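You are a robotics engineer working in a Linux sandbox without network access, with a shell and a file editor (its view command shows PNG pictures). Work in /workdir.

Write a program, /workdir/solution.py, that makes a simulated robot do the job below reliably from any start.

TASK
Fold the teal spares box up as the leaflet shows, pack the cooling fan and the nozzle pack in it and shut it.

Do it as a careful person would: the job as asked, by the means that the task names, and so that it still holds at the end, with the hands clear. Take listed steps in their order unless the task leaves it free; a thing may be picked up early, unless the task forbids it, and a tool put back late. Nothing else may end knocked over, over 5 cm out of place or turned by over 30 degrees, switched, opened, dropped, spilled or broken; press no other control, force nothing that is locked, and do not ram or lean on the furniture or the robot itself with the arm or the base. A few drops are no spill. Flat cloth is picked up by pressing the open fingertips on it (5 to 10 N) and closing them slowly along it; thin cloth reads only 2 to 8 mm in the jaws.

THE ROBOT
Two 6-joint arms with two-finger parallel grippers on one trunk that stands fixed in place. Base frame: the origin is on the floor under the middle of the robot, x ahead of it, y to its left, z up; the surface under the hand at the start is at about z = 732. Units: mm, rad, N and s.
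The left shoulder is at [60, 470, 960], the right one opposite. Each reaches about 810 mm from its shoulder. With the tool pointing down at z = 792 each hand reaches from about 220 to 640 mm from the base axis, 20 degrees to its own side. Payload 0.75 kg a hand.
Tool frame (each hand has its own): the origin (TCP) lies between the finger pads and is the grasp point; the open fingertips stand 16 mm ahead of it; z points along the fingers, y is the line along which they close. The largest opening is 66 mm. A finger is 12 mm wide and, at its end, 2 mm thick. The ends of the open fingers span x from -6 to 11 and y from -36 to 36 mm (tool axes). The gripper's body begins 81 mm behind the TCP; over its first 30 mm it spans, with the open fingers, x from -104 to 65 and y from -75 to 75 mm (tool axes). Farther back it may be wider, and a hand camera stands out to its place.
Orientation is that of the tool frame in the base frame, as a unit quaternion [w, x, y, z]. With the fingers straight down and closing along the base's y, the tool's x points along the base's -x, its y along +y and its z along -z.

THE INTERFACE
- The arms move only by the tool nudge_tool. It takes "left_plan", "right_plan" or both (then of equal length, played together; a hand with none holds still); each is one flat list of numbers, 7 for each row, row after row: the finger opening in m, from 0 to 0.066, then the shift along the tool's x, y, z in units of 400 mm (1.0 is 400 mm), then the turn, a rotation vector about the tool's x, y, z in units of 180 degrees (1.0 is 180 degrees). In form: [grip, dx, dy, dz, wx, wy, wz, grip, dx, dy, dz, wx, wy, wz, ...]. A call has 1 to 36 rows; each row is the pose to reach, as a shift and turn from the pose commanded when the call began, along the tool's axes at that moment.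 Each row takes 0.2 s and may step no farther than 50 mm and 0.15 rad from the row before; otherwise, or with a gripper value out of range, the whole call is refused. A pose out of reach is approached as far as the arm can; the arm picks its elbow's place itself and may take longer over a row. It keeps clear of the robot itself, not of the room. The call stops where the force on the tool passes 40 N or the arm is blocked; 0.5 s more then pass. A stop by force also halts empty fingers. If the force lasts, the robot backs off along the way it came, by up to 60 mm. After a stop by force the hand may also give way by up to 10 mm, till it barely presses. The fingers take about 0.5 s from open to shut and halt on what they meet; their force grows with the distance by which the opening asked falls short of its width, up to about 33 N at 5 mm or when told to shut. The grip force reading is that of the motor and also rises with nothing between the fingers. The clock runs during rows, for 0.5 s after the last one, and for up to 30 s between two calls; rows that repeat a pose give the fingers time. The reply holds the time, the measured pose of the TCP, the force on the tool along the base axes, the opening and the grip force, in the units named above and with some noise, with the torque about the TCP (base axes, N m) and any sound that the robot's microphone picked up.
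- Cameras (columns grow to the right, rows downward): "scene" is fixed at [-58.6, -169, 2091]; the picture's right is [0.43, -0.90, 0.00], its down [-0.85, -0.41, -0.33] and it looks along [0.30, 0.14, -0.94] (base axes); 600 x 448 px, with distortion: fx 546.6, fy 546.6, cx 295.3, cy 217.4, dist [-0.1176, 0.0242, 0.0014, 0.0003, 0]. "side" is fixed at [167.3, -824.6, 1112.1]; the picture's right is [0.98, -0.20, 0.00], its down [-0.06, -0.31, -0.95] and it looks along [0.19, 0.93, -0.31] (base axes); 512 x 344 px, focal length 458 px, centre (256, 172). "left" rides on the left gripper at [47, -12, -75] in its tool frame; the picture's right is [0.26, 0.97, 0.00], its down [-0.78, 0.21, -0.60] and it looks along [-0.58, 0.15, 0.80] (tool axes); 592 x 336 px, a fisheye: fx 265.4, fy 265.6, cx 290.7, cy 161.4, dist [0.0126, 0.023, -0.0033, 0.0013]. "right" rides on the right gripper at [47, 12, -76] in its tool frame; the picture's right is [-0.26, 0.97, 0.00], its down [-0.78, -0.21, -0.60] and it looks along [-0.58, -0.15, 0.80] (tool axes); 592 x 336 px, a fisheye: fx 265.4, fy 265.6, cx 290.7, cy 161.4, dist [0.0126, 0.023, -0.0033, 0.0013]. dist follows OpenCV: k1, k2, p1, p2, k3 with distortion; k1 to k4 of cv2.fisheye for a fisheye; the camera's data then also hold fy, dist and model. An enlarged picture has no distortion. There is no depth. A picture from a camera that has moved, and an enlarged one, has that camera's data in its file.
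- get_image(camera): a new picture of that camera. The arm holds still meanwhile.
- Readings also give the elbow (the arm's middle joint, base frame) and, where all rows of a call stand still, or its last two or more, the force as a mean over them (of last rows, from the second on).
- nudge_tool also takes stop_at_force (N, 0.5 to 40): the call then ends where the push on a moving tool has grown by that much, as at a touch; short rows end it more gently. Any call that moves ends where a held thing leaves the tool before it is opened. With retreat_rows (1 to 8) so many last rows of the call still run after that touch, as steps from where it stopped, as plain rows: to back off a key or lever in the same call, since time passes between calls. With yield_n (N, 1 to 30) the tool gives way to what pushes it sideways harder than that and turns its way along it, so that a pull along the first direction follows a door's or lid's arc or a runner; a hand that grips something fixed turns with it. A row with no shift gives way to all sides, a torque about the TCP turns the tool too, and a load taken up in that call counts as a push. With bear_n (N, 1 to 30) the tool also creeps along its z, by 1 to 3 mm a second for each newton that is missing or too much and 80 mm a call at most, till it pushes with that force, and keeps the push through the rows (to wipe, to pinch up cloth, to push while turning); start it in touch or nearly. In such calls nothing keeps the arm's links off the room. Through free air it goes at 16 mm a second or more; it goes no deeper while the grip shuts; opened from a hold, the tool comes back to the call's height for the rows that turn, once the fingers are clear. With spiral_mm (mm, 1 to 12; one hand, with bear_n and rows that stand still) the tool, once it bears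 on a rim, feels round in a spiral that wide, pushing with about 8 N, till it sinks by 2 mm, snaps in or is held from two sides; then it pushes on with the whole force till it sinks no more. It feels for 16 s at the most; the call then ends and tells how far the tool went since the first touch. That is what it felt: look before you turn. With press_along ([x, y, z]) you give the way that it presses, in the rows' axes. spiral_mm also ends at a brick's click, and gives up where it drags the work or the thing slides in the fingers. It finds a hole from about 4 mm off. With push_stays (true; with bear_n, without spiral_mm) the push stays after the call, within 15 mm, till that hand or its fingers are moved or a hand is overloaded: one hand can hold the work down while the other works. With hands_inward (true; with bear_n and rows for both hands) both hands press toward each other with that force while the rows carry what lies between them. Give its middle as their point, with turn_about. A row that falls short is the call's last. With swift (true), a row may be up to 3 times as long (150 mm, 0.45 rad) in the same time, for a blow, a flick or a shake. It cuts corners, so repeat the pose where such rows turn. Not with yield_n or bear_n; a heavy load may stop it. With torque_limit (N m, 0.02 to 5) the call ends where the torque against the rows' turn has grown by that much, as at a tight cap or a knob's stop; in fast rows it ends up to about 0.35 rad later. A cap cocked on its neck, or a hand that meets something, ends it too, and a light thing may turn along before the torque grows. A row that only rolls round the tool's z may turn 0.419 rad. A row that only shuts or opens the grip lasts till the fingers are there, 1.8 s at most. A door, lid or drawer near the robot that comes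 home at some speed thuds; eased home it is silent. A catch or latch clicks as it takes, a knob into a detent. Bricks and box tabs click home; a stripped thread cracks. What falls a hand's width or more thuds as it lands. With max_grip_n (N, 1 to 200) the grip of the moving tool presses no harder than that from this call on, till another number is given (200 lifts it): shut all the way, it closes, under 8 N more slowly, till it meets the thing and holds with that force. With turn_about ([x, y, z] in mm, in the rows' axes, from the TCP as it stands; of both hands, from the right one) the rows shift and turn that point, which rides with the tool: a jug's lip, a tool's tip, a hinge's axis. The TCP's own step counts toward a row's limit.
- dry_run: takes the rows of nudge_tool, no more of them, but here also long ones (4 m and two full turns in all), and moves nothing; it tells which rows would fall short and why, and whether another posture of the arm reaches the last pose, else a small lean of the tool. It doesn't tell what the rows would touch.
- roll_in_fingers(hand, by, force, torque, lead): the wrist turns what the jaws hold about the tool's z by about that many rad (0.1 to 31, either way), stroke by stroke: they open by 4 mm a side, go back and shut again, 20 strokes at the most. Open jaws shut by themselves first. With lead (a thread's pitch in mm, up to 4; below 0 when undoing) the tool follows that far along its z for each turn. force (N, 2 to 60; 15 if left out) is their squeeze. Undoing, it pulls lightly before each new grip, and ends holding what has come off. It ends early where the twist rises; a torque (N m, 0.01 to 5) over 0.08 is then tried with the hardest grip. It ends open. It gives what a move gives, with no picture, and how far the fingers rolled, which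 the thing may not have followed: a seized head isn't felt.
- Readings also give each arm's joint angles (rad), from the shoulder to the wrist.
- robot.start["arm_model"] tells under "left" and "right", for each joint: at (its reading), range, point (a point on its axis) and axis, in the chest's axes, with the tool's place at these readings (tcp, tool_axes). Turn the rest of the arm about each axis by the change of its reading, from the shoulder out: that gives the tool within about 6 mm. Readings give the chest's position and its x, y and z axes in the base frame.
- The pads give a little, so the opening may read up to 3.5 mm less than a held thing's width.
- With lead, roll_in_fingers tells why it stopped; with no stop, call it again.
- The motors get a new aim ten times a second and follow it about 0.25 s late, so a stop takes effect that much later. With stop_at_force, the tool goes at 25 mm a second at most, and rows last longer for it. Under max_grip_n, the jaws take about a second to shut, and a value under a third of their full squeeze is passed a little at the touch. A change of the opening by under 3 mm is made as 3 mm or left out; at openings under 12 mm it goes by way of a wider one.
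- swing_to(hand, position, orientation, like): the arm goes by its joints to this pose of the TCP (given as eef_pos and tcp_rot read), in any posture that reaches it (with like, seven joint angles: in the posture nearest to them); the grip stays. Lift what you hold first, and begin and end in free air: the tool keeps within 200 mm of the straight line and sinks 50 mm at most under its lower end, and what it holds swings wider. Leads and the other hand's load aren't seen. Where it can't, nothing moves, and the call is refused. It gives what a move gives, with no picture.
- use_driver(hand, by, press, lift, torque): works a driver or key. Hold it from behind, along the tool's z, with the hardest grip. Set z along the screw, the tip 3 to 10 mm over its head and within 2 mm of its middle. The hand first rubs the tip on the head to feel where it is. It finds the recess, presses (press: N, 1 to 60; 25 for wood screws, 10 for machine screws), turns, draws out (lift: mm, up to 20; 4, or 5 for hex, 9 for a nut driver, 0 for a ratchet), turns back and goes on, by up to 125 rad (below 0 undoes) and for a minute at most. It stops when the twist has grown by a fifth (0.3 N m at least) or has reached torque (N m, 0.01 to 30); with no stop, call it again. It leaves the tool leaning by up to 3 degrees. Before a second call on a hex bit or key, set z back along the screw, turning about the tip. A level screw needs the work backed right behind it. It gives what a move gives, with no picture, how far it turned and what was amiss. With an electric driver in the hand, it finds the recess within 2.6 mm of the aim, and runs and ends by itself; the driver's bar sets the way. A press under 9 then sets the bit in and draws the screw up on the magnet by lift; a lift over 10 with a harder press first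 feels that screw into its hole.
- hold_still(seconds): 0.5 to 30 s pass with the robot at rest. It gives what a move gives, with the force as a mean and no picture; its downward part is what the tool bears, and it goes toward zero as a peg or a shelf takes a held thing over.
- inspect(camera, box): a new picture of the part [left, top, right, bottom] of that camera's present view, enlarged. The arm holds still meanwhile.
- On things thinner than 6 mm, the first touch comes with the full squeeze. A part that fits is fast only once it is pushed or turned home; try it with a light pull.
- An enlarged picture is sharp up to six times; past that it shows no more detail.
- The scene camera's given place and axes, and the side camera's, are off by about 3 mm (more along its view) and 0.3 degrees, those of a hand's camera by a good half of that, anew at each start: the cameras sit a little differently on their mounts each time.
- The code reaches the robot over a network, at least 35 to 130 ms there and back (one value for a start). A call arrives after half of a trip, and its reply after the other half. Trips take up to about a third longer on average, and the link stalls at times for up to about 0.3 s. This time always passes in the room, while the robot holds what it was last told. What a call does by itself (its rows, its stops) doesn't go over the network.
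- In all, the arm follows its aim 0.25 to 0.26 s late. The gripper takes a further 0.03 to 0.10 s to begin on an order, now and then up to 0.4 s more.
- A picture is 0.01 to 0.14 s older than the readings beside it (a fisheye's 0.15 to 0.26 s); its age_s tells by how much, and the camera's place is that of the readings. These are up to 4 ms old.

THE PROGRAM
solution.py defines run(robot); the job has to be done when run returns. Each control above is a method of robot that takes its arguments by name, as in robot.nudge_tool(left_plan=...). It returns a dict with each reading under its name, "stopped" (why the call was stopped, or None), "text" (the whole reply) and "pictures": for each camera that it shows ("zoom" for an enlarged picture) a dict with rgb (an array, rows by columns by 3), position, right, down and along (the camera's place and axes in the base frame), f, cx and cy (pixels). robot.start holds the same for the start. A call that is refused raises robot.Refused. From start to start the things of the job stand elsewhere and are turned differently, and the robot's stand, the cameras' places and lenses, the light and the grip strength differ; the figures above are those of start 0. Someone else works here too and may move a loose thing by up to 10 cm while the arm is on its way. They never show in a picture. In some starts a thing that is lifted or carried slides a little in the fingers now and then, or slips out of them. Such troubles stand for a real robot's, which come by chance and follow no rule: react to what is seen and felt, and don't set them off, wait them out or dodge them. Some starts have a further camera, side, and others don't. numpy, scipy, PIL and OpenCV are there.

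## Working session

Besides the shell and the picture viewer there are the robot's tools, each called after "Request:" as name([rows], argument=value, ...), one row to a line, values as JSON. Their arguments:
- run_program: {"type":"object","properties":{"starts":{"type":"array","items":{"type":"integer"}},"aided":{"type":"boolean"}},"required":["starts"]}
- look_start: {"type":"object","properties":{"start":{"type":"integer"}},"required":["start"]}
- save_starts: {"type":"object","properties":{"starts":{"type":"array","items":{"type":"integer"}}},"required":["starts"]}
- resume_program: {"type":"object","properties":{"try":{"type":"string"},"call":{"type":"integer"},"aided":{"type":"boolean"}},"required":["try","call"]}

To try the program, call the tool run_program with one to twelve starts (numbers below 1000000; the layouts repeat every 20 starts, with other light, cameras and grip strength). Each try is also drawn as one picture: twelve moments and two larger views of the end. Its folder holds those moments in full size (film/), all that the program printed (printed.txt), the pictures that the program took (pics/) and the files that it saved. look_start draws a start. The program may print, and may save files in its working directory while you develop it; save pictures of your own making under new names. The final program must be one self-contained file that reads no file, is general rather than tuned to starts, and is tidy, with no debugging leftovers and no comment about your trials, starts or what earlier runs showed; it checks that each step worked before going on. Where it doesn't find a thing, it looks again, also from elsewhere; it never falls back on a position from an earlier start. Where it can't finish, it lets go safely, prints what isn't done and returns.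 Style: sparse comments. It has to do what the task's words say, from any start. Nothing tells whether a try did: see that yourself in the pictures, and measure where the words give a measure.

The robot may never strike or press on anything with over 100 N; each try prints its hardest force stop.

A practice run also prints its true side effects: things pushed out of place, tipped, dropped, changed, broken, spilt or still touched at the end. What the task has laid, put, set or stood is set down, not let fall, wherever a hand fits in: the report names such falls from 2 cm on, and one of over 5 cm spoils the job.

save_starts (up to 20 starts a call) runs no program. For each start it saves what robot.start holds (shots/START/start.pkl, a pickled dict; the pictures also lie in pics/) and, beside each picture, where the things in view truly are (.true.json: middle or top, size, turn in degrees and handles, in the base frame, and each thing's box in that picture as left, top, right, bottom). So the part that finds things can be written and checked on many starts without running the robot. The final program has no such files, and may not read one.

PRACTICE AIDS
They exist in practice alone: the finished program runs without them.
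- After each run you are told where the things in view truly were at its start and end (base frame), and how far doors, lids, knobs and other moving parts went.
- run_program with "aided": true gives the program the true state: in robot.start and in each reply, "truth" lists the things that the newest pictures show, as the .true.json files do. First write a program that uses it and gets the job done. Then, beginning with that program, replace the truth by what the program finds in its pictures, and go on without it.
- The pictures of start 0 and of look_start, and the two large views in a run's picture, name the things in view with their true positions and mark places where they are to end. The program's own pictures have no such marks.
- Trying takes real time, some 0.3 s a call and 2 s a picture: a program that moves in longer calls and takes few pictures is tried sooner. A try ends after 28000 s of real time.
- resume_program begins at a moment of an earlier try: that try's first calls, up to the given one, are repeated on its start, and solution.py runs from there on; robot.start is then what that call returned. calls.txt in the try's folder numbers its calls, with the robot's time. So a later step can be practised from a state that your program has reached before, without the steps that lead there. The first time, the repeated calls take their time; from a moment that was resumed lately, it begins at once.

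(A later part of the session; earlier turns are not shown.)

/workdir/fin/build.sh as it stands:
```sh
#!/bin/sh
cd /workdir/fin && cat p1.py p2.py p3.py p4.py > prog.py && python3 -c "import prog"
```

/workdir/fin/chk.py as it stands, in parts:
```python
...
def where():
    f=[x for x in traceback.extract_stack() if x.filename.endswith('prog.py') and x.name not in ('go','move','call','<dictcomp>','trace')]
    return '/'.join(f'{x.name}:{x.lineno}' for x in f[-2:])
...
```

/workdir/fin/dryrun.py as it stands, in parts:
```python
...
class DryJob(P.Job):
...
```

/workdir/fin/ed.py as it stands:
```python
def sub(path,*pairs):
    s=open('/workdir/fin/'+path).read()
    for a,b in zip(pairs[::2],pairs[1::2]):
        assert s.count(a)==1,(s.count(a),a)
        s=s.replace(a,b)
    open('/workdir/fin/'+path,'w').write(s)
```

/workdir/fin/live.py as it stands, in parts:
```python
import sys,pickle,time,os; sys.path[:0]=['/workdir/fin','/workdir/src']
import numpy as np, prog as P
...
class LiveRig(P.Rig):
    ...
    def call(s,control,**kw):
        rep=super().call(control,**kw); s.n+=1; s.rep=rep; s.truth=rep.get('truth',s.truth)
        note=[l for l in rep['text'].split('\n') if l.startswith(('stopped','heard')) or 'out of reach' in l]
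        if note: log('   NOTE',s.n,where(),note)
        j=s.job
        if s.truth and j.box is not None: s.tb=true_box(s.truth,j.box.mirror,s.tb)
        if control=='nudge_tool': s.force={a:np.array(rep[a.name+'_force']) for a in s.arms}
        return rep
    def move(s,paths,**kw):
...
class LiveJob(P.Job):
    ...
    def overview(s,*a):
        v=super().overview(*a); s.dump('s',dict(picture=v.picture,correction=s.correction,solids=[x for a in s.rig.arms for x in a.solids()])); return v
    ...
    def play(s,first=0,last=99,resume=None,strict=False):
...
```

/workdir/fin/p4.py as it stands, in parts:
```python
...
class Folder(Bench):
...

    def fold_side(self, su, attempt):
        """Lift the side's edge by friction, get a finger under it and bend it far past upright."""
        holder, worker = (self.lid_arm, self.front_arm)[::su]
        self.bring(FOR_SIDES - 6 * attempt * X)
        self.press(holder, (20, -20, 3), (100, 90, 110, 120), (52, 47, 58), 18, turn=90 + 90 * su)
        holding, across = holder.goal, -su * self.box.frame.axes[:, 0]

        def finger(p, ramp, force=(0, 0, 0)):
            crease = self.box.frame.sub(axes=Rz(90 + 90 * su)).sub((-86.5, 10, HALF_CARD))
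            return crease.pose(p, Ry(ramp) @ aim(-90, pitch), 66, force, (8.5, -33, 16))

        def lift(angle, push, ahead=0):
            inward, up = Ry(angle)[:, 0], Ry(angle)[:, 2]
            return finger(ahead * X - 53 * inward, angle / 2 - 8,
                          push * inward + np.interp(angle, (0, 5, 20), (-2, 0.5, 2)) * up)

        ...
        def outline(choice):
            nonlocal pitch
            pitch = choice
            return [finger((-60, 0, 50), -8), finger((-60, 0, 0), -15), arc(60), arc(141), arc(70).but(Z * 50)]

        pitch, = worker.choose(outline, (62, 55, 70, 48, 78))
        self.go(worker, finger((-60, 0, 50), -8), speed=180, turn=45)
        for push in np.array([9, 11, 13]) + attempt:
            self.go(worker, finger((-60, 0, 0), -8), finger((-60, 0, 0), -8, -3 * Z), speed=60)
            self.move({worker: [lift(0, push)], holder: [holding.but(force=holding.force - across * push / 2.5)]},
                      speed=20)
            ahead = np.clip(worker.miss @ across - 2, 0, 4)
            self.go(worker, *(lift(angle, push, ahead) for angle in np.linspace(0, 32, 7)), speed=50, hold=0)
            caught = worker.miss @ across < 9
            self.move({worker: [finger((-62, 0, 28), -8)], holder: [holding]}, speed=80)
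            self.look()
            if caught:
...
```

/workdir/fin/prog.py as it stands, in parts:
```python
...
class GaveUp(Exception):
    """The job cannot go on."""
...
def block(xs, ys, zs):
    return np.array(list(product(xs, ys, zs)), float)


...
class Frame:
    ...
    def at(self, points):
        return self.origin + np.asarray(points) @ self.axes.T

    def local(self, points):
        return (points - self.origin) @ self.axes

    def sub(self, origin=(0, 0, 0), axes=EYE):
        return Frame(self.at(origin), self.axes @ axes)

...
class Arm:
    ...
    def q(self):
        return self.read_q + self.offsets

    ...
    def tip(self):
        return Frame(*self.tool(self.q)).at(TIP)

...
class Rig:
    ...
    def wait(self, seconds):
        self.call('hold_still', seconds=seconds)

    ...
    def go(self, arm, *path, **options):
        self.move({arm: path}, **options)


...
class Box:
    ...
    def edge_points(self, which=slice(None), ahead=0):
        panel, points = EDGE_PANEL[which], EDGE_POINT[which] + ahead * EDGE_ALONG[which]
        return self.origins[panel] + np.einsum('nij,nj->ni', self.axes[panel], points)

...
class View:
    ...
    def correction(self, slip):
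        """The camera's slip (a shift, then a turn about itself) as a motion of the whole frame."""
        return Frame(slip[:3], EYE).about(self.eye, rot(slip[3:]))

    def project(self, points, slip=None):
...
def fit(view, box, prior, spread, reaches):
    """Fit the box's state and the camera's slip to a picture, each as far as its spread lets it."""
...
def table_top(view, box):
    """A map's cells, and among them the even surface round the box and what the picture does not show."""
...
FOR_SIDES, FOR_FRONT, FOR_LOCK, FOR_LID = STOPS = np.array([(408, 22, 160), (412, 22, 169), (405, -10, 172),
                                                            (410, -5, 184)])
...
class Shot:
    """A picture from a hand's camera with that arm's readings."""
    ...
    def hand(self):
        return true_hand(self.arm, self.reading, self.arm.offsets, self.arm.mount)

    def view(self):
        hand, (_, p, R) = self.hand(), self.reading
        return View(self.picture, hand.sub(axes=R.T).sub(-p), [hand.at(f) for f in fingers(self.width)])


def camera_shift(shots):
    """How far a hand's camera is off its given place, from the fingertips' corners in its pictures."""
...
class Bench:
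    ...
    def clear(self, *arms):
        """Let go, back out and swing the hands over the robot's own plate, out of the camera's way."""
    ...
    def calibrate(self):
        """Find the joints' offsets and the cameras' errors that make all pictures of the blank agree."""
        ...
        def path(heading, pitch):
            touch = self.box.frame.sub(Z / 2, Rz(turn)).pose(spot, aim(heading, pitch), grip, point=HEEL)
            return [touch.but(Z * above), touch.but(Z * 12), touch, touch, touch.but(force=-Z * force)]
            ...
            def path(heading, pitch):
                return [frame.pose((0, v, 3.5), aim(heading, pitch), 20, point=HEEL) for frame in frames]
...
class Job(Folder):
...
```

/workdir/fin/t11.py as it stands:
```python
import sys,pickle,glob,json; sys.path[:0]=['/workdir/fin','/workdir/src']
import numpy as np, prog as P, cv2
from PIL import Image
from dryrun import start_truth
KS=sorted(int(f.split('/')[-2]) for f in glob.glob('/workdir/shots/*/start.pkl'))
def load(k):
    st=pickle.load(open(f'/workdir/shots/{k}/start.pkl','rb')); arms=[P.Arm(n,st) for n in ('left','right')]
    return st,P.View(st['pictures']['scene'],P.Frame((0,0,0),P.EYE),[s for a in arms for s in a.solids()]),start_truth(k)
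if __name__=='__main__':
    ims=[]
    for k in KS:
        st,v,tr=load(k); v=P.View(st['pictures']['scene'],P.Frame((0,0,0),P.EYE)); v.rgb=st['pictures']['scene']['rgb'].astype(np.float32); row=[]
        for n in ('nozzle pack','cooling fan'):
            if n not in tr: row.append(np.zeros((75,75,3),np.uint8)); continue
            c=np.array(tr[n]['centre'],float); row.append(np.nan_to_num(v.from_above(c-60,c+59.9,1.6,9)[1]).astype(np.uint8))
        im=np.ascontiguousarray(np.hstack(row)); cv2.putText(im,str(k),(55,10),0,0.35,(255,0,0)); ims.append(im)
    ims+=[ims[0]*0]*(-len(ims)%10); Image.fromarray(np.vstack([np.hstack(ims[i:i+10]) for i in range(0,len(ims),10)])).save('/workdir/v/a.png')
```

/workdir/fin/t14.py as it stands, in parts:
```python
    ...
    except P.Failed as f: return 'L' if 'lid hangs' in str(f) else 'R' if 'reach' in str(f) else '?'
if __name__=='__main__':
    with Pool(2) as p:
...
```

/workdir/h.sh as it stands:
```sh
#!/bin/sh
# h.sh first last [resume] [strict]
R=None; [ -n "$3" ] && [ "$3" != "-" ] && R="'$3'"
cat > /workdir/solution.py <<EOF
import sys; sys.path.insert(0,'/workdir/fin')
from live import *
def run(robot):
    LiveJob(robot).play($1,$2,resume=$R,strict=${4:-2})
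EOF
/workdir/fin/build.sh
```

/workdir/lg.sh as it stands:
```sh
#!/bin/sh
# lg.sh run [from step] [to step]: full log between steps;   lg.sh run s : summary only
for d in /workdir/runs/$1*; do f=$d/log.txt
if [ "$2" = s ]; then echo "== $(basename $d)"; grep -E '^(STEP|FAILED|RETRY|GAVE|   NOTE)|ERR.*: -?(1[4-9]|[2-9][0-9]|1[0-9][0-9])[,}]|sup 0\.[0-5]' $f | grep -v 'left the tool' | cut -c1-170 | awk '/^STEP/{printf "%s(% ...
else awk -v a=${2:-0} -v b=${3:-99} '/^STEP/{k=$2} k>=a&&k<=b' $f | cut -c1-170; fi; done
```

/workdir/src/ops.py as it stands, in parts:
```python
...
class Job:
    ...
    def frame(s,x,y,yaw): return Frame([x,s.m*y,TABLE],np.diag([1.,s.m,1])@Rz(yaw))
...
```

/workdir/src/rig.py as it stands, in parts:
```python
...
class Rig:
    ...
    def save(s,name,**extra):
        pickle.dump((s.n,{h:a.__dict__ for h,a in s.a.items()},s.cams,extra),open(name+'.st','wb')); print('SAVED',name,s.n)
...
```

```bash
cd /workdir/fin && cat > t17.py <<'E'
import sys,pickle,glob,time; sys.path[:0]=['/workdir/fin','/workdir/src']
import numpy as np, prog as P
from prog import *
np.set_printoptions(precision=1,suppress=True,linewidth=200)
def load(run):
    k=int(run.split('start')[1]); st=pickle.load(open(f'/workdir/shots/{k%20}/start.pkl','rb'))
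    j=P.Job(type('R',(),{'start':st})); shots=[]
    for f in sorted(glob.glob(f'/workdir/runs/{run}/h0[0-3]*.pkl')):
        d=pickle.load(open(f,'rb'))
        if 'survey' not in d['where']: continue
        s=P.Shot.__new__(P.Shot); s.picture,s.reading,s.width=d['picture'],d['reading'],d['width']; s.arm=j.rig.arms[d['arm']=='right']; shots.append((s,d['box'])); tb=d['tb']
    return j,shots,tb
def replay(run):
    j,shots,tb=load(run); j.survey=lambda arm:[s for s in shots if s[0].arm is arm]; j.look=lambda:0
    rec={}; ls=P.least_squares; fit=P.fit; sups=[]
    def ls2(f,x,**k):
        r=ls(f,x,**k)
        if len(x)==27: rec['r']=r
        return r
    def fit2(*a):
        r=fit(*a); sups.append((round(r[2],2),r[1])); return r
    P.least_squares,P.fit=ls2,fit2; j.calibrate(); P.least_squares,P.fit=ls,fit
    return j,shots,tb,rec['r'],sups
if __name__=='__main__':
  for run in sys.argv[1:]:
    j,shots,tb,r,sups=replay(run); print(run,[s[0] for s in sups]); print(r.x); print(r.fun[:27]); print(r.fun[27:].reshape(-1,6).T)
    for a in j.rig.arms: print(camera_shift([s for s,_ in shots if s.arm is a]))
    print(shots[0][1].place-tb.place)
E
python3 t17.py 064_start201 059_start101
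```

```text
064_start201 [np.float64(0.72), np.float64(0.72), np.float64(0.7), np.float64(0.76), np.float64(0.82), np.float64(0.64), np.float64(0.85), np.float64(0.75), np.float64(0.73), np.float64(0.91), np.float64(0.81), np.float64(0.75), np.float64(0.72), np.float64(0.73), np.float64(0.7), np.float64(0.76), np.float64(0.82), np.float64(0.65), np.float64(0.85), np.float64(0.75), np.float64(0.73), np.float64(0.91), np.float64(0.8), np.float64(0.74)]
[ 1.5 -0.   0.1 -4.1 -1.8 -2.2 -0.6  0.1  3.4  0.3 -0.2  0.   0.8  0.5 -0.8 -2.  -1.3  0.5 -1.6  0.1  1.8  0.1 -0.2  0.   2.3 -0.   0.6]
[ 0.5 -0.   0.  -1.4 -0.6 -0.7 -0.3  0.2 -0.2  1.2 -0.6  0.1  0.3  0.2 -0.3 -0.7 -0.4  0.2  0.6 -0.7  0.1  0.4 -0.9  0.   0.5 -0.   2. ]
[[-0.1 -0.3 -0.2  0.6 -0.1 -0.1  1.   0.4 -0.3 -0.3 -0.5  0. ]
 [ 0.4  0.6 -1.9  1.2  0.1 -0.7 -0.4  0.1 -0.  -0.8 -0.1  1.3]
 [-0.5 -0.4 -0.   1.  -0.5  0.3  0.  -0.3  1.1  0.5  0.2 -1.6]
 [-0.5 -0.8  0.9  0.  -0.4  0.5  0.4 -0.2  0.  -0.1 -0.2 -0.4]
 [ 0.1  0.2 -0.   0.1 -0.6 -0.3  1.3 -0.   1.   0.   0.4 -1.8]
 [-0.  -0.4  1.4 -1.3 -0.1  1.4 -0.   0.1  0.2 -0.2 -0.1  0.3]]
[-0.5  0.   3.5]
[-1.8  0.3  1.8]
[ 5.7  1.1 -0.5]
059_start101 [np.float64(0.74), np.float64(0.77), np.float64(0.84), np.float64(0.75), np.float64(0.85), np.float64(0.64), np.float64(0.86), np.float64(0.8), np.float64(0.8), np.float64(0.91), np.float64(0.84), np.float64(0.79), np.float64(0.74), np.float64(0.77), np.float64(0.85), np.float64(0.75), np.float64(0.85), np.float64(0.65), np.float64(0.86), np.float64(0.8), np.float64(0.8), np.float64(0.91), np.float64(0.84), np.float64(0.79)]
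[ 1.5 -0.3  0.6 -4.1 -2.2 -1.9  1.7  1.3 -1.6 -0.1 -0.1  0.   1.   0.4 -0.7 -2.1 -1.3 -0.  -0.9  1.6  0.5  0.1 -0.1  0.   0.  -0.2 -0. ]
[ 0.5 -0.1  0.2 -1.4 -0.7 -0.6  0.4 -0.7  0.1 -0.6 -0.4  0.1  0.3  0.1 -0.2 -0.7 -0.4 -0.   1.1 -0.2 -0.2  0.4 -0.6  0.   0.  -0.  -0.1]
[[-0.1  0.2 -0.5  1.1  0.2 -0.8  0.   0.4  0.4 -0.5 -0.8  0.3]
 [ 1.2  1.8 -0.5  0.5 -0.7 -4.2 -0.2 -0.5  0.5 -0.5  0.5  0.3]
 [-0.5 -0.7  0.6  0.6  0.1 -0.1  0.1 -0.9  0.3  0.2  0.2 -0. ]
 [-0.8 -0.5 -0.1  0.5 -0.   2.2  0.2  0.   0.1 -0.  -0.2 -0.3]
 [-0.   0.1 -0.4  0.7  0.4 -0.   0.6 -0.3  0.3 -0.4  0.3 -0.4]
 [-0.2 -0.1  1.2 -0.7 -1.1  3.2 -0.1  0.3  0.1 -0.3 -0.2 -0. ]]
[ 1.6  1.5 -1.6]
[-1.3  1.7  0.6]
[3.7 1.6 0.4]
```

```bash
cd /workdir && cat > solution.py <<'E'
import sys; sys.path.insert(0,'/workdir/fin')
from live import *
import cv2
class T(LiveJob):
    n=0
    def probe(s,arm,tag):
        sh=P.Shot(s.rig,arm); v=sh.view(); b=s.box
        _,slip,sup=P.fit(v,b,np.r_[b.state,np.zeros(6)],np.r_[np.zeros(len(b.state)),20,20,20,5,5,5],(30,20,12,6,3))
        h=sh.hand(); h2=v.correction(slip).sub(h.origin,h.axes); tip=(8.5,33,16)
        print(tag,'sup',round(sup,2),'slip',slip.round(1),'tip shift in box',(b.frame.axes.T@(h2.at(tip)-h.at(tip))).round(1),'tips',b.frame.local(h.at(P.block((8.5,),(-33,33),(16,)))).round(1).tolist(),arm.q.round())
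        z=s.overview(arm.tip[None],60); im=np.ascontiguousarray(z.picture['rgb'])
        for p in z.project(np.vstack([h.at(P.block((-3,8),(-36,-33,33,36),(16,))),b.edge_points()])): cv2.circle(im,tuple(np.round(p).astype(int).tolist()),1,(255,0,0),-1)
        im2=np.ascontiguousarray(sh.picture['rgb'])
        for p in v.project(np.vstack([h.at(P.block((-3,8),(-36,-33,33,36),(16,))),b.edge_points()])): cv2.circle(im2,tuple(np.round(p).astype(int).tolist()),1,(255,0,0),-1)
        Image.fromarray(np.hstack([im,cv2.resize(im2,(790,448))])).save(f'p_{tag}.png')
def run(robot):
    j=T(robot); go=j.go; st={'n':0}
    def g(arm,*p,**k):
        go(arm,*p,**k)
        if 'fold_side' in where().split('/')[-1] or 'fold_side' in where():
            if arm is j.front_arm:
                st['n']+=1; j.wait(0.5); j.probe(arm,str(st['n']))
                if st['n']==2: raise P.GaveUp('end')
    j.go=g; j.play(3,3,resume='064_start201',strict=1)
E
```

```text
(no output)
```

Request:
resume_program(try="064_start201", call=98, aided=true)

```text
start 201: the program crashed; ended at 188 s after 8 calls; force stops 0; side effects: spares box is still touched; picture: runs/065_start201/film.png
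truly, at the start (base frame, mm): teal spares box middle [420.0, 202.0, 733.0], turned 160.0 degrees; cooling fan middle [477.0, 435.0, 742.0], turned 96.0 degrees; teal spares box inside top [420.0, 200.0, 735.0], turned 160.0 degrees; nozzle pack middle [483.0, -178.0, 741.0], turned -175.0 degrees; teal spares box lid flap middle [325.0, -61.0, 733.0], turned to 0.0 degrees (shut 90.0, open 0.0); teal spares box lid middle [355.0, 22.0, 733.0], turned to -0.0 degrees (shut 90.0, open 0.0); teal spares box left lid wing middle [450.0, -16.0, 733.0], turned to 0.0 degrees (shut 90.0, open 0.0); teal spares box right lid wing middle [258.0, 54.0, 733.0], turned to 0.0 degrees (shut 90.0, open 0.0); teal spares box back wall middle [387.0, 109.0, 733.0], turned to -0.0 degrees (shut 90.0, open 0.0); teal spares box right front ear middle [347.0, 332.0, 733.0], turned to -0.0 degrees (shut 90.0, open 0.0); teal spares box left back ear middle [493.0, 71.0, 733.0], turned to 0.0 degrees (shut 90.0, open 0.0); teal spares box right side middle [314.0, 240.0, 733.0], turned to -0.0 degrees (shut 90.0, open 0.0); teal spares box right back ear middle [281.0, 148.0, 733.0], turned to 0.0 degrees (shut 90.0, open 0.0); teal spares box front wall middle [454.0, 294.0, 733.0], turned to -0.0 degrees (shut 90.0, open 0.0); teal spares box wall top middle [464.0, 322.0, 733.0], turned to -0.0 degrees (shut 90.0, open 0.0); teal spares box inner wall middle [474.0, 350.0, 733.0], turned to -0.0 degrees (shut 90.0, open 0.0)
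truly, at the end (base frame, mm): teal spares box middle [398.0, 16.0, 733.0], turned 160.0 degrees; cooling fan middle [477.0, 435.0, 742.0], turned 96.0 degrees; teal spares box inside top [397.0, 15.0, 735.0], turned 160.0 degrees; nozzle pack middle [599.0, -231.0, 741.0], turned -179.0 degrees; teal spares box right side middle [291.0, 54.0, 734.0], turned to 0.2 degrees (shut 90.0, open 0.0); teal spares box left side middle [483.0, -14.0, 760.0], turned to 81.2 degrees (shut 90.0, open 0.0); teal spares box back wall middle [365.0, -76.0, 733.0], turned to 0.1 degrees (shut 90.0, open 0.0); teal spares box left back ear middle [451.0, -106.0, 760.0], turned to -0.8 degrees (shut 90.0, open 0.0); teal spares box right front ear middle [324.0, 146.0, 734.0], turned to 0.2 degrees (shut 90.0, open 0.0); teal spares box front wall middle [431.0, 109.0, 734.0], turned to 0.1 degrees (shut 90.0, open 0.0); teal spares box right back ear middle [259.0, -38.0, 734.0], turned to 0.1 degrees (shut 90.0, open 0.0); teal spares box left front ear middle [516.0, 78.0, 760.0], turned to -0.8 degrees (shut 90.0, open 0.0); teal spares box wall top middle [441.0, 137.0, 734.0], turned to 0.2 degrees (shut 90.0, open 0.0); teal spares box lid middle [334.0, -164.0, 734.0], turned to -0.1 degrees (shut 90.0, open 0.0); teal spares box inner wall middle [451.0, 165.0, 734.0], turned to 0.0 degrees (shut 90.0, open 0.0); teal spares box left lid wing middle [429.0, -201.0, 734.0], turned to 0.4 degrees (shut 90.0, open 0.0)
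truly, parts that move: teal spares box lid flap turns from 90 (shut) to 0 (open) degrees: 0 at the start, 0 to 0.4 on the way, 0.4 at the end; teal spares box lid turns from 90 (shut) to 0 (open) degrees: -0 at the start, -0.1 to -0 on the way, -0.1 at the end; teal spares box left lid wing turns from 90 (shut) to 0 (open) degrees: 0 at the start, 0 to 0.5 on the way, 0.4 at the end; teal spares box right lid wing turns from 90 (shut) to 0 (open) degrees: 0 at the start, 0 to 0.4 on the way, 0.4 at the end; teal spares box back wall turns from 90 (shut) to 0 (open) degrees: -0 at the start, -0 to 0.1 on the way, 0.1 at the end; teal spares box right front ear turns from 90 (shut) to 0 (open) degrees: -0 at the start, -0 to 0.2 on the way, 0.2 at the end; teal spares box left back ear turns from 90 (shut) to 0 (open) degrees: 0 at the start, -7.1 to 0.1 on the way, -0.8 at the end; teal spares box right side turns from 90 (shut) to 0 (open) degrees: -0 at the start, -0 to 0.2 on the way, 0.2 at the end
1 sup 0.54 slip [ 6.3  7.   5.5  0.5  1.1 -0.7] tip shift in box [-1.5 -8.2  4.2] tips [[145.1, -8.0, 48.7], [79.7, -7.6, 57.6]] [  48.   28.  112.   62.   30. -117.]
Traceback (most recent call last):
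  File "solution.py", line 24, in run
    j.go=g; j.play(3,3,resume='064_start201',strict=1)
            ~~~~~~^^^^^^^^^^^^^^^^^^^^^^^^^^^^^^^^^^^^
  File "/workdir/fin/live.py", line 93, in play
    s.carry_out(name,act,ranges)
    ~~~~~~~~~~~^^^^^^^^^^^^^^^^^
  File "/workdir/fin/prog.py", line 1505, in carry_out
    action(attempt)
    ~~~~~~^^^^^^^^^
  File "/workdir/fin/live.py", line 91, in act
    try: action(attempt)
         ~~~~~~^^^^^^^^^
  File "/workdir/fin/prog.py", line 1031, in fold_side
    self.go(worker, finger((-60, 0, 50), -8), speed=180, turn=45)
    ~~~~~~~^^^^^^^^^^^^^^^^^^^^^^^^^^^^^^^^^^^^^^^^^^^^^^^^^^^^^^
  File "solution.py", line 22, in g
    st['n']+=1; j.wait(0.5); j.probe(arm,str(st['n']))
                             ~~~~~~~^^^^^^^^^^^^^^^^^^
  File "solution.py", line 15, in probe
    Image.fromarray(np.hstack([im,cv2.resize(im2,(790,448))])).save(f'p_{tag}.png')
                    ~~~~~~~~~^^^^^^^^^^^^^^^^^^^^^^^^^^^^^^^^
ValueError: all the input array dimensions except for the concatenation axis must match exactly, but along dimension 0, the array at index 0 has size 447 and the array at index 1 has size 448
```

```bash
cd /workdir && sed -i 's/np.hstack(\[im,cv2/np.hstack([cv2.resize(im,(600,448)),cv2/; s/tip=(8.5,33,16)/tip=P.block((8.5,),(-33,33),(16,))/; s/(b.frame.axes.T@(h2.at(tip)-h.at(tip))).round(1)/((h2.at(tip)-h.at(tip))@b.frame.axes).round(1).tolist()/' solution.py
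```

```text
(no output)
```

Request:
resume_program(try="064_start201", call=98, aided=true)

```text
start 201: the program ran to its end; ended at 192 s after 12 calls; force stops 0; side effects: spares box is still touched; picture: runs/066_start201/film.png
truly, at the start (base frame, mm): teal spares box middle [420.0, 202.0, 733.0], turned 160.0 degrees; cooling fan middle [477.0, 435.0, 742.0], turned 96.0 degrees; teal spares box inside top [420.0, 200.0, 735.0], turned 160.0 degrees; nozzle pack middle [483.0, -178.0, 741.0], turned -175.0 degrees; teal spares box lid flap middle [325.0, -61.0, 733.0], turned to 0.0 degrees (shut 90.0, open 0.0); teal spares box lid middle [355.0, 22.0, 733.0], turned to -0.0 degrees (shut 90.0, open 0.0); teal spares box left lid wing middle [450.0, -16.0, 733.0], turned to 0.0 degrees (shut 90.0, open 0.0); teal spares box right lid wing middle [258.0, 54.0, 733.0], turned to 0.0 degrees (shut 90.0, open 0.0); teal spares box back wall middle [387.0, 109.0, 733.0], turned to -0.0 degrees (shut 90.0, open 0.0); teal spares box right front ear middle [347.0, 332.0, 733.0], turned to -0.0 degrees (shut 90.0, open 0.0); teal spares box left back ear middle [493.0, 71.0, 733.0], turned to 0.0 degrees (shut 90.0, open 0.0); teal spares box right side middle [314.0, 240.0, 733.0], turned to -0.0 degrees (shut 90.0, open 0.0); teal spares box right back ear middle [281.0, 148.0, 733.0], turned to 0.0 degrees (shut 90.0, open 0.0); teal spares box front wall middle [454.0, 294.0, 733.0], turned to -0.0 degrees (shut 90.0, open 0.0); teal spares box wall top middle [464.0, 322.0, 733.0], turned to -0.0 degrees (shut 90.0, open 0.0); teal spares box inner wall middle [474.0, 350.0, 733.0], turned to -0.0 degrees (shut 90.0, open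 0.0)
truly, at the end (base frame, mm): teal spares box middle [398.0, 17.0, 733.0], turned 160.0 degrees; cooling fan middle [477.0, 435.0, 742.0], turned 96.0 degrees; teal spares box inside top [397.0, 15.0, 735.0], turned 160.0 degrees; nozzle pack middle [599.0, -231.0, 741.0], turned -179.0 degrees; teal spares box right side middle [291.0, 55.0, 734.0], turned to 0.2 degrees (shut 90.0, open 0.0); teal spares box left side middle [483.0, -13.0, 760.0], turned to 81.2 degrees (shut 90.0, open 0.0); teal spares box back wall middle [365.0, -76.0, 733.0], turned to 0.1 degrees (shut 90.0, open 0.0); teal spares box right front ear middle [324.0, 147.0, 734.0], turned to 0.2 degrees (shut 90.0, open 0.0); teal spares box left back ear middle [451.0, -105.0, 760.0], turned to -0.8 degrees (shut 90.0, open 0.0); teal spares box right back ear middle [259.0, -37.0, 734.0], turned to 0.1 degrees (shut 90.0, open 0.0); teal spares box front wall middle [431.0, 110.0, 734.0], turned to 0.0 degrees (shut 90.0, open 0.0); teal spares box left front ear middle [516.0, 78.0, 760.0], turned to -0.8 degrees (shut 90.0, open 0.0); teal spares box wall top middle [441.0, 138.0, 734.0], turned to 0.2 degrees (shut 90.0, open 0.0); teal spares box lid middle [334.0, -163.0, 734.0], turned to -0.0 degrees (shut 90.0, open 0.0); teal spares box inner wall middle [451.0, 165.0, 734.0], turned to 0.0 degrees (shut 90.0, open 0.0); teal spares box left lid wing middle [429.0, -200.0, 734.0], turned to 0.4 degrees (shut 90.0, open 0.0)
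truly, parts that move: teal spares box lid flap turns from 90 (shut) to 0 (open) degrees: 0 at the start, 0 to 0.4 on the way, 0.4 at the end; teal spares box lid turns from 90 (shut) to 0 (open) degrees: -0 at the start, -0 to -0 on the way, -0 at the end; teal spares box left lid wing turns from 90 (shut) to 0 (open) degrees: 0 at the start, 0 to 0.4 on the way, 0.4 at the end; teal spares box right lid wing turns from 90 (shut) to 0 (open) degrees: 0 at the start, 0 to 0.4 on the way, 0.4 at the end; teal spares box back wall turns from 90 (shut) to 0 (open) degrees: -0 at the start, -0 to 0.1 on the way, 0.1 at the end; teal spares box right front ear turns from 90 (shut) to 0 (open) degrees: -0 at the start, -0 to 0.2 on the way, 0.2 at the end; teal spares box left back ear turns from 90 (shut) to 0 (open) degrees: 0 at the start, -0.8 to 0 on the way, -0.8 at the end; teal spares box right side turns from 90 (shut) to 0 (open) degrees: -0 at the start, -0 to 0.2 on the way, 0.2 at the end
1 sup 0.54 slip [ 5.7  6.2  4.6  0.4  0.9 -0.6] tip shift in box [[-1.3, -8.0, 4.7], [-1.5, -7.3, 3.6]] tips [[144.7, -8.1, 48.8], [79.3, -7.6, 57.6]] [  48.   28.  112.   62.   31. -116.]
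2 sup 0.8 slip [ 1.8  4.9  1.9  0.2  0.2 -0.1] tip shift in box [[0.3, -5.3, 1.8], [0.2, -5.2, 1.5]] tips [[146.1, -8.2, -2.9], [80.8, -7.2, 6.5]] [  48.   35.  112.   75.   27. -132.]
GAVE UP at 3 end
```

```bash
cd /workdir/runs/066_start201 && python3 -c "
from PIL import Image; import numpy as np
Image.fromarray(np.vstack([np.array(Image.open(f'p_{i}.png')) for i in (1,2)])).save('/workdir/v/a.png')"
```

```text
(no output)
```

View /workdir/v/a.png

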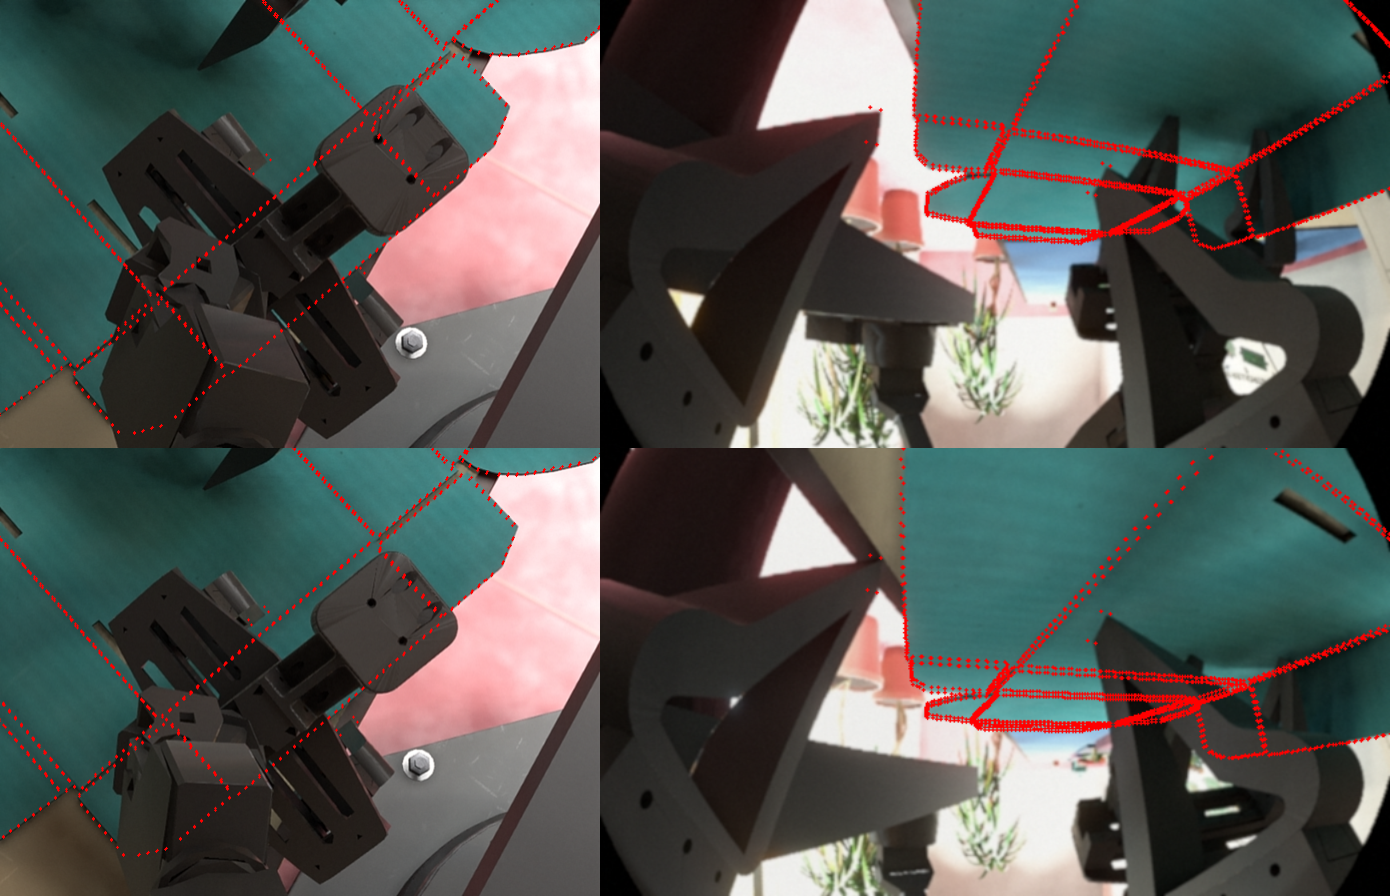

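```bash
cd /workdir && ./lg.sh 064_start201 3 3 | tail -28; cd fin; python3 - <<'E'
from t11 import *
from dryrun import DryJob
for k in range(20):
    j=DryJob(k); st,v,tr=load(k); pl,top,hid=P.table_top(v,j.b0); xs=pl[...,0][top]; print(k,j.b0.mirror,np.percentile(xs,0.2).round(),end=' | ')
E
```

```text
   130 clear:769 [396.4  11.8 159.9]   B* e[-1,3,-4] f[0,1,-3] w60
LOOK 132 carry_out:1508/take_stock:832 [403.   13.7 160. ] sup 0.84 moved 2.7 cpu 1.1 {'ns': 0} ERR [6.6 1.9 0.1] {}
RETRY 3 2
   133 drag:937 [396.5  11.8 159.9]   F* e[1,0,-3] f[4,-1,1] w20 B* e[2,1,-1] f[2,3,1] w20
LOOK 134 bring:978/drag:938 [403.2  14.2 160. ] sup 0.89 moved 0.6 cpu 0.1 {} ERR [6.7 2.4 0.1] {}
   135 drag:940 [396.4  11.8 159.9]   F* e[2,-1,0] f[-2,2,10] w20 B* e[1,2,0] f[0,-2,12] w20
   136 drag:942 [389.5  19.6 160.2]   F* e[5,-1,0] f[-5,1,2] w20 B* e[0,2,0] f[-3,6,10] w20
   137 drag:944 [389.6  19.9 160.2]   F* e[-1,0,3] f[0,-1,-2] w20 B* e[-2,-1,1] f[-1,0,-2] w20
   138 clear:769 [389.6  19.9 160.2]   F* e[1,-2,0] f[0,1,-2] w20 B e[-2,-2,2] f[1,-1,-2] w20
   140 clear:769 [389.5  19.8 160.2]   B* e[-1,1,-1] f[0,0,-3] w20
LOOK 142 fold_side:1006/bring:980 [396.2  21.8 160.4] sup 0.86 moved 11.6 cpu 0.2 {} ERR [6.6 1.9 0.1] {}
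   143 press:918 [389.5  19.9 160.2]   B* e[2,2,-2] f[3,4,1] w60
LOOK 144 press:919/confirm:909 [396.2  21.6 160.4] sup 0.83 moved 0.3 cpu 0.2 {} ERR [6.7 1.8 0.2] {}
   145 press:920 [388.5  18.1 160.2]   B* e[0,2,0] f[-3,-11,15] w60
LOOK 146 fold_side:1007/press:921 [395.3  19.7 160.3] sup 0.82 moved 2.2 cpu 0.2 {} ERR [6.8 1.6 0.2] {}
   147 fold_side:1031 [388.4  17.6 160.2]   F* e[1,0,-1] f[4,-1,2] w66 B e[0,4,-1] f[-2,-9,16] w60
   148 fold_side:1033 [388.2  17.4 160.2]   F* e[2,-3,-4] f[3,-1,3] w66 B e[0,3,0] f[-3,-9,17] w60
   149 fold_side:1034 [386.3  17.2 160.5]   F* e[7,0,-5] f[32,-10,16] w66 B* e[2,4,0] f[-6,-3,16] w60
   150 fold_side:1037 [391.4  14.4 159.7]  ns=26 F* e[-1,0,-6] f[20,-2,4] w66 B e[-1,5,0] f[-9,-2,15] w60
   151 fold_side:1039 [391.7  14.2 159.5]  ns=8 F* e[-1,-1,0] f[-5,2,-4] w66 B* e[-2,5,0] f[3,7,19] w60
LOOK 152 carry_out:1505/fold_side:1040 [398.5  16.1 159.7] sup 0.83 moved 7.2 cpu 0.2 {} ERR [6.8 1.8 0.1] {'ns': -4}
   153 fold_side:1043 [391.7  14.3 159.5]   F* e[0,-1,-2] f[1,-1,2] w66 B e[-1,5,0] f[3,8,20] w60
   154 fold_side:1045 [391.7  14.3 159.5]   F* e[2,-1,-2] f[16,-6,10] w66 B e[-1,5,0] f[1,7,19] w60
   155 fold_side:1046 [394.8  13.7 159.1]  ns=138 nfe=-6 nbe=-6 F* e[0,-1,0] f[8,-2,8] w66 B e[-4,5,0] f[0,3,18] w60
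   157 fold_side:1048 [394.9  13.9 159.1]  ns=82 nfe=0 nbe=0 F* e[2,-1,-1] f[-4,2,-3] w66 B e[-4,5,0] f[-1,6,20] w60
   158 clear:769 [395.   13.9 159.1]   F* e[0,-2,0] f[0,1,-4] w66 B e[-4,5,0] f[0,5,20] w60
   160 clear:769 [394.7  15.4 159.1]   B* e[-2,3,0] f[1,0,-3] w60
LOOK 162 carry_out:1508/take_stock:832 [401.2  17.4 159.2] sup 0.87 moved 4.5 cpu 1.1 {'ns': 82} ERR [6.5 2.  0.1] {}
0 -1 225.0 | 1 1 275.0 | 2 1 500.0 | 3 1 218.0 | 4 1 218.0 | 5 -1 432.0 | 6 1 222.0 | 7 1 278.0 | 8 1 232.0 | 9 1 336.0 | 10 1 453.0 | 11 1 230.0 | 12 1 170.0 | 13 1 325.0 | 14 1 400.0 | 15 -1 220.0 | 16 -1 328.0 | 17 1 272.0 | 18 -1 272.0 | 19 1 280.0 | 
```

```bash
cd /workdir && cat > solution.py <<'E'
import sys; sys.path.insert(0,'/workdir/fin')
from live import *
import cv2
class T(LiveJob):
    def probe(s,arm,tag):
        sh=P.Shot(s.rig,arm); im=sh.picture['rgb']; z=s.rig.call('inspect',camera=arm.name,box=[150,20,330,122])['pictures']['zoom']['rgb']
        print(tag,s.box.frame.local(sh.hand().at(P.block((8.5,),(-33,33),(16,)))).round(1).tolist(),sh.hand().at((8.5,-33,16)).round(),sh.hand().at((8.5,33,16)).round(),arm.q.round(),arm.goal.R[:,2].round(2))
        Image.fromarray(np.hstack([im,cv2.resize(z,(592,336))])).save(f'p_{tag}.png')
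def run(robot):
    j=T(robot); move=j.move
    def m(paths,**k):
        if k.get('speed')==20: j.probe(j.front_arm,'1')
        move(paths,**k)
        if k.get('speed')==20: j.probe(j.front_arm,'2'); j.clear(); raise P.GaveUp('end')
    j.move=m; P.FOR_SIDES[0]-=12; j.play(3,3,resume='064_start201',strict=1)
E
```

```text
(no output)
```

Request:
resume_program(try="064_start201", call=98, aided=true)

```text
start 201: the program ran to its end; ended at 219 s after 25 calls; force stops 0; side effects: none; picture: runs/067_start201/film.png
truly, at the start (base frame, mm): teal spares box middle [420.0, 202.0, 733.0], turned 160.0 degrees; cooling fan middle [477.0, 435.0, 742.0], turned 96.0 degrees; teal spares box inside top [420.0, 200.0, 735.0], turned 160.0 degrees; nozzle pack middle [483.0, -178.0, 741.0], turned -175.0 degrees; teal spares box lid flap middle [325.0, -61.0, 733.0], turned to 0.0 degrees (shut 90.0, open 0.0); teal spares box lid middle [355.0, 22.0, 733.0], turned to -0.0 degrees (shut 90.0, open 0.0); teal spares box left lid wing middle [450.0, -16.0, 733.0], turned to 0.0 degrees (shut 90.0, open 0.0); teal spares box right lid wing middle [258.0, 54.0, 733.0], turned to 0.0 degrees (shut 90.0, open 0.0); teal spares box back wall middle [387.0, 109.0, 733.0], turned to -0.0 degrees (shut 90.0, open 0.0); teal spares box right front ear middle [347.0, 332.0, 733.0], turned to -0.0 degrees (shut 90.0, open 0.0); teal spares box left back ear middle [493.0, 71.0, 733.0], turned to 0.0 degrees (shut 90.0, open 0.0); teal spares box right side middle [314.0, 240.0, 733.0], turned to -0.0 degrees (shut 90.0, open 0.0); teal spares box right back ear middle [281.0, 148.0, 733.0], turned to 0.0 degrees (shut 90.0, open 0.0); teal spares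 box front wall middle [454.0, 294.0, 733.0], turned to -0.0 degrees (shut 90.0, open 0.0); teal spares box wall top middle [464.0, 322.0, 733.0], turned to -0.0 degrees (shut 90.0, open 0.0); teal spares box inner wall middle [474.0, 350.0, 733.0], turned to -0.0 degrees (shut 90.0, open 0.0)
truly, at the end (base frame, mm): teal spares box middle [386.0, 18.0, 733.0], turned 160.0 degrees; cooling fan middle [477.0, 435.0, 742.0], turned 96.0 degrees; teal spares box inside top [385.0, 16.0, 735.0], turned 160.0 degrees; nozzle pack middle [599.0, -231.0, 741.0], turned -179.0 degrees; teal spares box right lid wing middle [224.0, -131.0, 734.0], turned to 0.3 degrees (shut 90.0, open 0.0); teal spares box lid flap middle [291.0, -246.0, 734.0], turned to 0.4 degrees (shut 90.0, open 0.0); teal spares box right back ear middle [247.0, -36.0, 734.0], turned to 0.1 degrees (shut 90.0, open 0.0); teal spares box right front ear middle [313.0, 148.0, 734.0], turned to 0.2 degrees (shut 90.0, open 0.0); teal spares box lid middle [321.0, -162.0, 734.0], turned to -0.1 degrees (shut 90.0, open 0.0); teal spares box right side middle [280.0, 56.0, 734.0], turned to 0.2 degrees (shut 90.0, open 0.0); teal spares box back wall middle [353.0, -75.0, 734.0], turned to 0.0 degrees (shut 90.0, open 0.0); teal spares box left lid wing middle [416.0, -200.0, 734.0], turned to 0.4 degrees (shut 90.0, open 0.0); teal spares box front wall middle [419.0, 110.0, 734.0], turned to 0.1 degrees (shut 90.0, open 0.0); teal spares box wall top middle [429.0, 138.0, 734.0], turned to 0.2 degrees (shut 90.0, open 0.0); teal spares box left back ear middle [439.0, -105.0, 760.0], turned to -0.8 degrees (shut 90.0, open 0.0); teal spares box inner wall middle [439.0, 166.0, 734.0], turned to 0.0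 degrees (shut 90.0, open 0.0)
truly, parts that move: teal spares box lid flap turns from 90 (shut) to 0 (open) degrees: 0 at the start, 0 to 0.4 on the way, 0.4 at the end; teal spares box lid turns from 90 (shut) to 0 (open) degrees: -0 at the start, -0.1 to -0 on the way, -0.1 at the end; teal spares box left lid wing turns from 90 (shut) to 0 (open) degrees: 0 at the start, 0 to 0.4 on the way, 0.4 at the end; teal spares box right lid wing turns from 90 (shut) to 0 (open) degrees: 0 at the start, 0 to 0.4 on the way, 0.3 at the end; teal spares box back wall turns from 90 (shut) to 0 (open) degrees: -0 at the start, -0 to 0.1 on the way, 0 at the end; teal spares box right front ear turns from 90 (shut) to 0 (open) degrees: -0 at the start, -0 to 0.2 on the way, 0.2 at the end; teal spares box left back ear turns from 90 (shut) to 0 (open) degrees: 0 at the start, -0.8 to 0 on the way, -0.8 at the end; teal spares box right side turns from 90 (shut) to 0 (open) degrees: -0 at the start, -0 to 0.2 on the way, 0.2 at the end
1 [[147.4, -11.2, -4.2], [82.0, -10.7, 5.0]] [260.  81. 728.] [322.  59. 737.] [  49.   35.  114.   77.   27. -134.] [-0.1 -0.6 -0.8]
2 [[146.4, -9.6, -4.5], [81.0, -8.6, 4.2]] [261.  80. 727.] [322.  56. 736.] [  49.   35.  114.   75.   27. -132.] [-0.1 -0.6 -0.8]
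GAVE UP at 3 end
```

```bash
cd /workdir/runs/067_start201 && grep fold_side log.txt | cut -c1-150; python3 -c "
from PIL import Image; import numpy as np
Image.fromarray(np.vstack([np.array(Image.open(f'p_{i}.png')) for i in (1,2)])).save('/workdir/v/a.png')"
```

```text
LOOK 108 fold_side:1006/bring:980 [395.2  20.9 160.2] sup 0.85 moved 11.7 cpu 0.3 {} ERR [6.7 1.9 0.1] {}
LOOK 112 fold_side:1007/press:921 [395.1  20.9 160.2] sup 0.83 moved 0.3 cpu 0.2 {} ERR [6.8 1.7 0.1] {}
   113 fold_side:1031 [388.2  18.6 160.1]   F* e[1,-1,-4] f[3,-2,1] w66 B e[1,3,0] f[-3,-8,16] w60
   114 fold_side:1033 [387.9  18.5 160. ]   F* e[1,-3,-3] f[2,-1,3] w66 B e[1,3,0] f[-4,-7,15] w60
   117 fold_side:1034 [386.6  17.6 160.2]   F* e[7,-2,-4] f[29,-9,15] w66 B* e[2,4,0] f[-6,-8,15] w60
```

View /workdir/v/a.png

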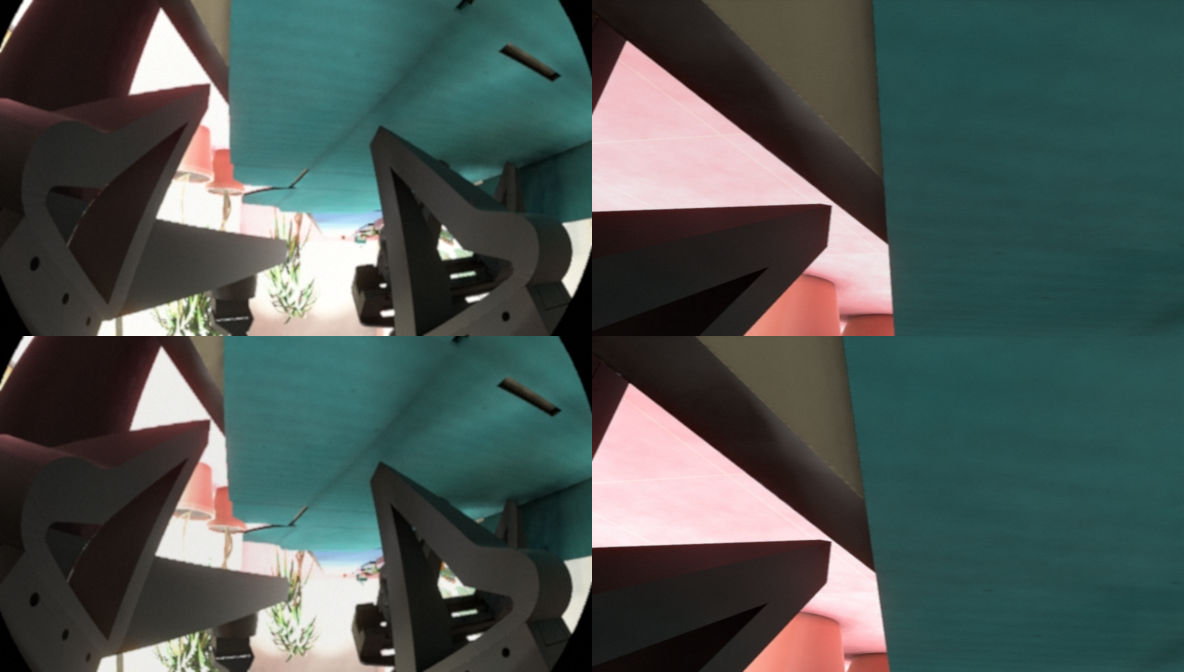

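```bash
cd /workdir && grep -h -A1 'fold_side:1033' runs/064_start20[259]/log.txt | cut -c1-130 | grep -v '^--'; cd fin && python3 - <<'E'
from ed import sub
sub('p4.py',"return finger(ahead * X - 53 * inward, angle / 2 - 8,","return finger(ahead * X - 53 * inward, angle * 0.65 - 13,",
"finger((-60, 0, 0), -8), finger((-60, 0, 0), -8, -3 * Z), speed=60)","finger((-60, 0, 0), -13), finger((-60, 0, 0), -13, -3 * Z), speed=60)")
E
cd ..; ./h.sh 3 3 064_start201 1
```

```text
   74 fold_side:1033 [415.   27.  162.9]   F e[2,-2,1] f[-4,4,21] w61 B* e[0,3,1] f[2,6,8] w66
   75 fold_side:1034 [415.1  27.  162.9]   F* e[2,-2,1] f[12,-1,24] w61 B* e[0,2,0] f[-14,-4,-2] w66
   94 fold_side:1033 [413.   24.9 161. ]   F* e[3,-3,-4] f[4,-1,2] w63 B e[1,3,0] f[-4,-7,16] w60
   95 fold_side:1034 [413.  24. 161.]   F* e[0,-4,-3] f[19,-4,8] w66 B* e[0,4,0] f[-9,-6,17] w60
   80 fold_side:1033 [411.7  23.1 161.8]   F e[1,-3,0] f[-7,6,18] w59 B* e[1,3,2] f[1,5,7] w65
   81 fold_side:1034 [411.   22.7 161.4]   F* e[1,-2,0] f[7,-1,20] w61 B* e[0,4,2] f[-14,-5,-2] w66
   100 fold_side:1033 [407.6  21.8 159.9]   F* e[2,-4,-5] f[2,-1,2] w66 B e[1,3,1] f[-3,-8,17] w60
   101 fold_side:1034 [408.6  20.7 159.8]   F* e[-1,-2,-3] f[18,-5,9] w66 B* e[0,4,1] f[-9,-5,17] w60
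   84 fold_side:1033 [405.5  15.8 161.9]   F e[2,-2,2] f[-4,4,22] w60 B* e[1,3,-1] f[4,6,9] w65
   85 fold_side:1034 [405.   15.3 161.4]   F* e[2,-1,2] f[10,-2,24] w60 B* e[1,4,1] f[-17,-8,-2] w66
   104 fold_side:1033 [403.8  13.8 160.7]   F* e[3,-4,-5] f[3,-2,3] w66 B e[0,3,0] f[-2,-7,18] w60
   105 fold_side:1034 [403.8  13.3 160.6]   F* e[0,-3,-5] f[19,-6,8] w66 B* e[0,3,0] f[-8,-4,19] w60
```

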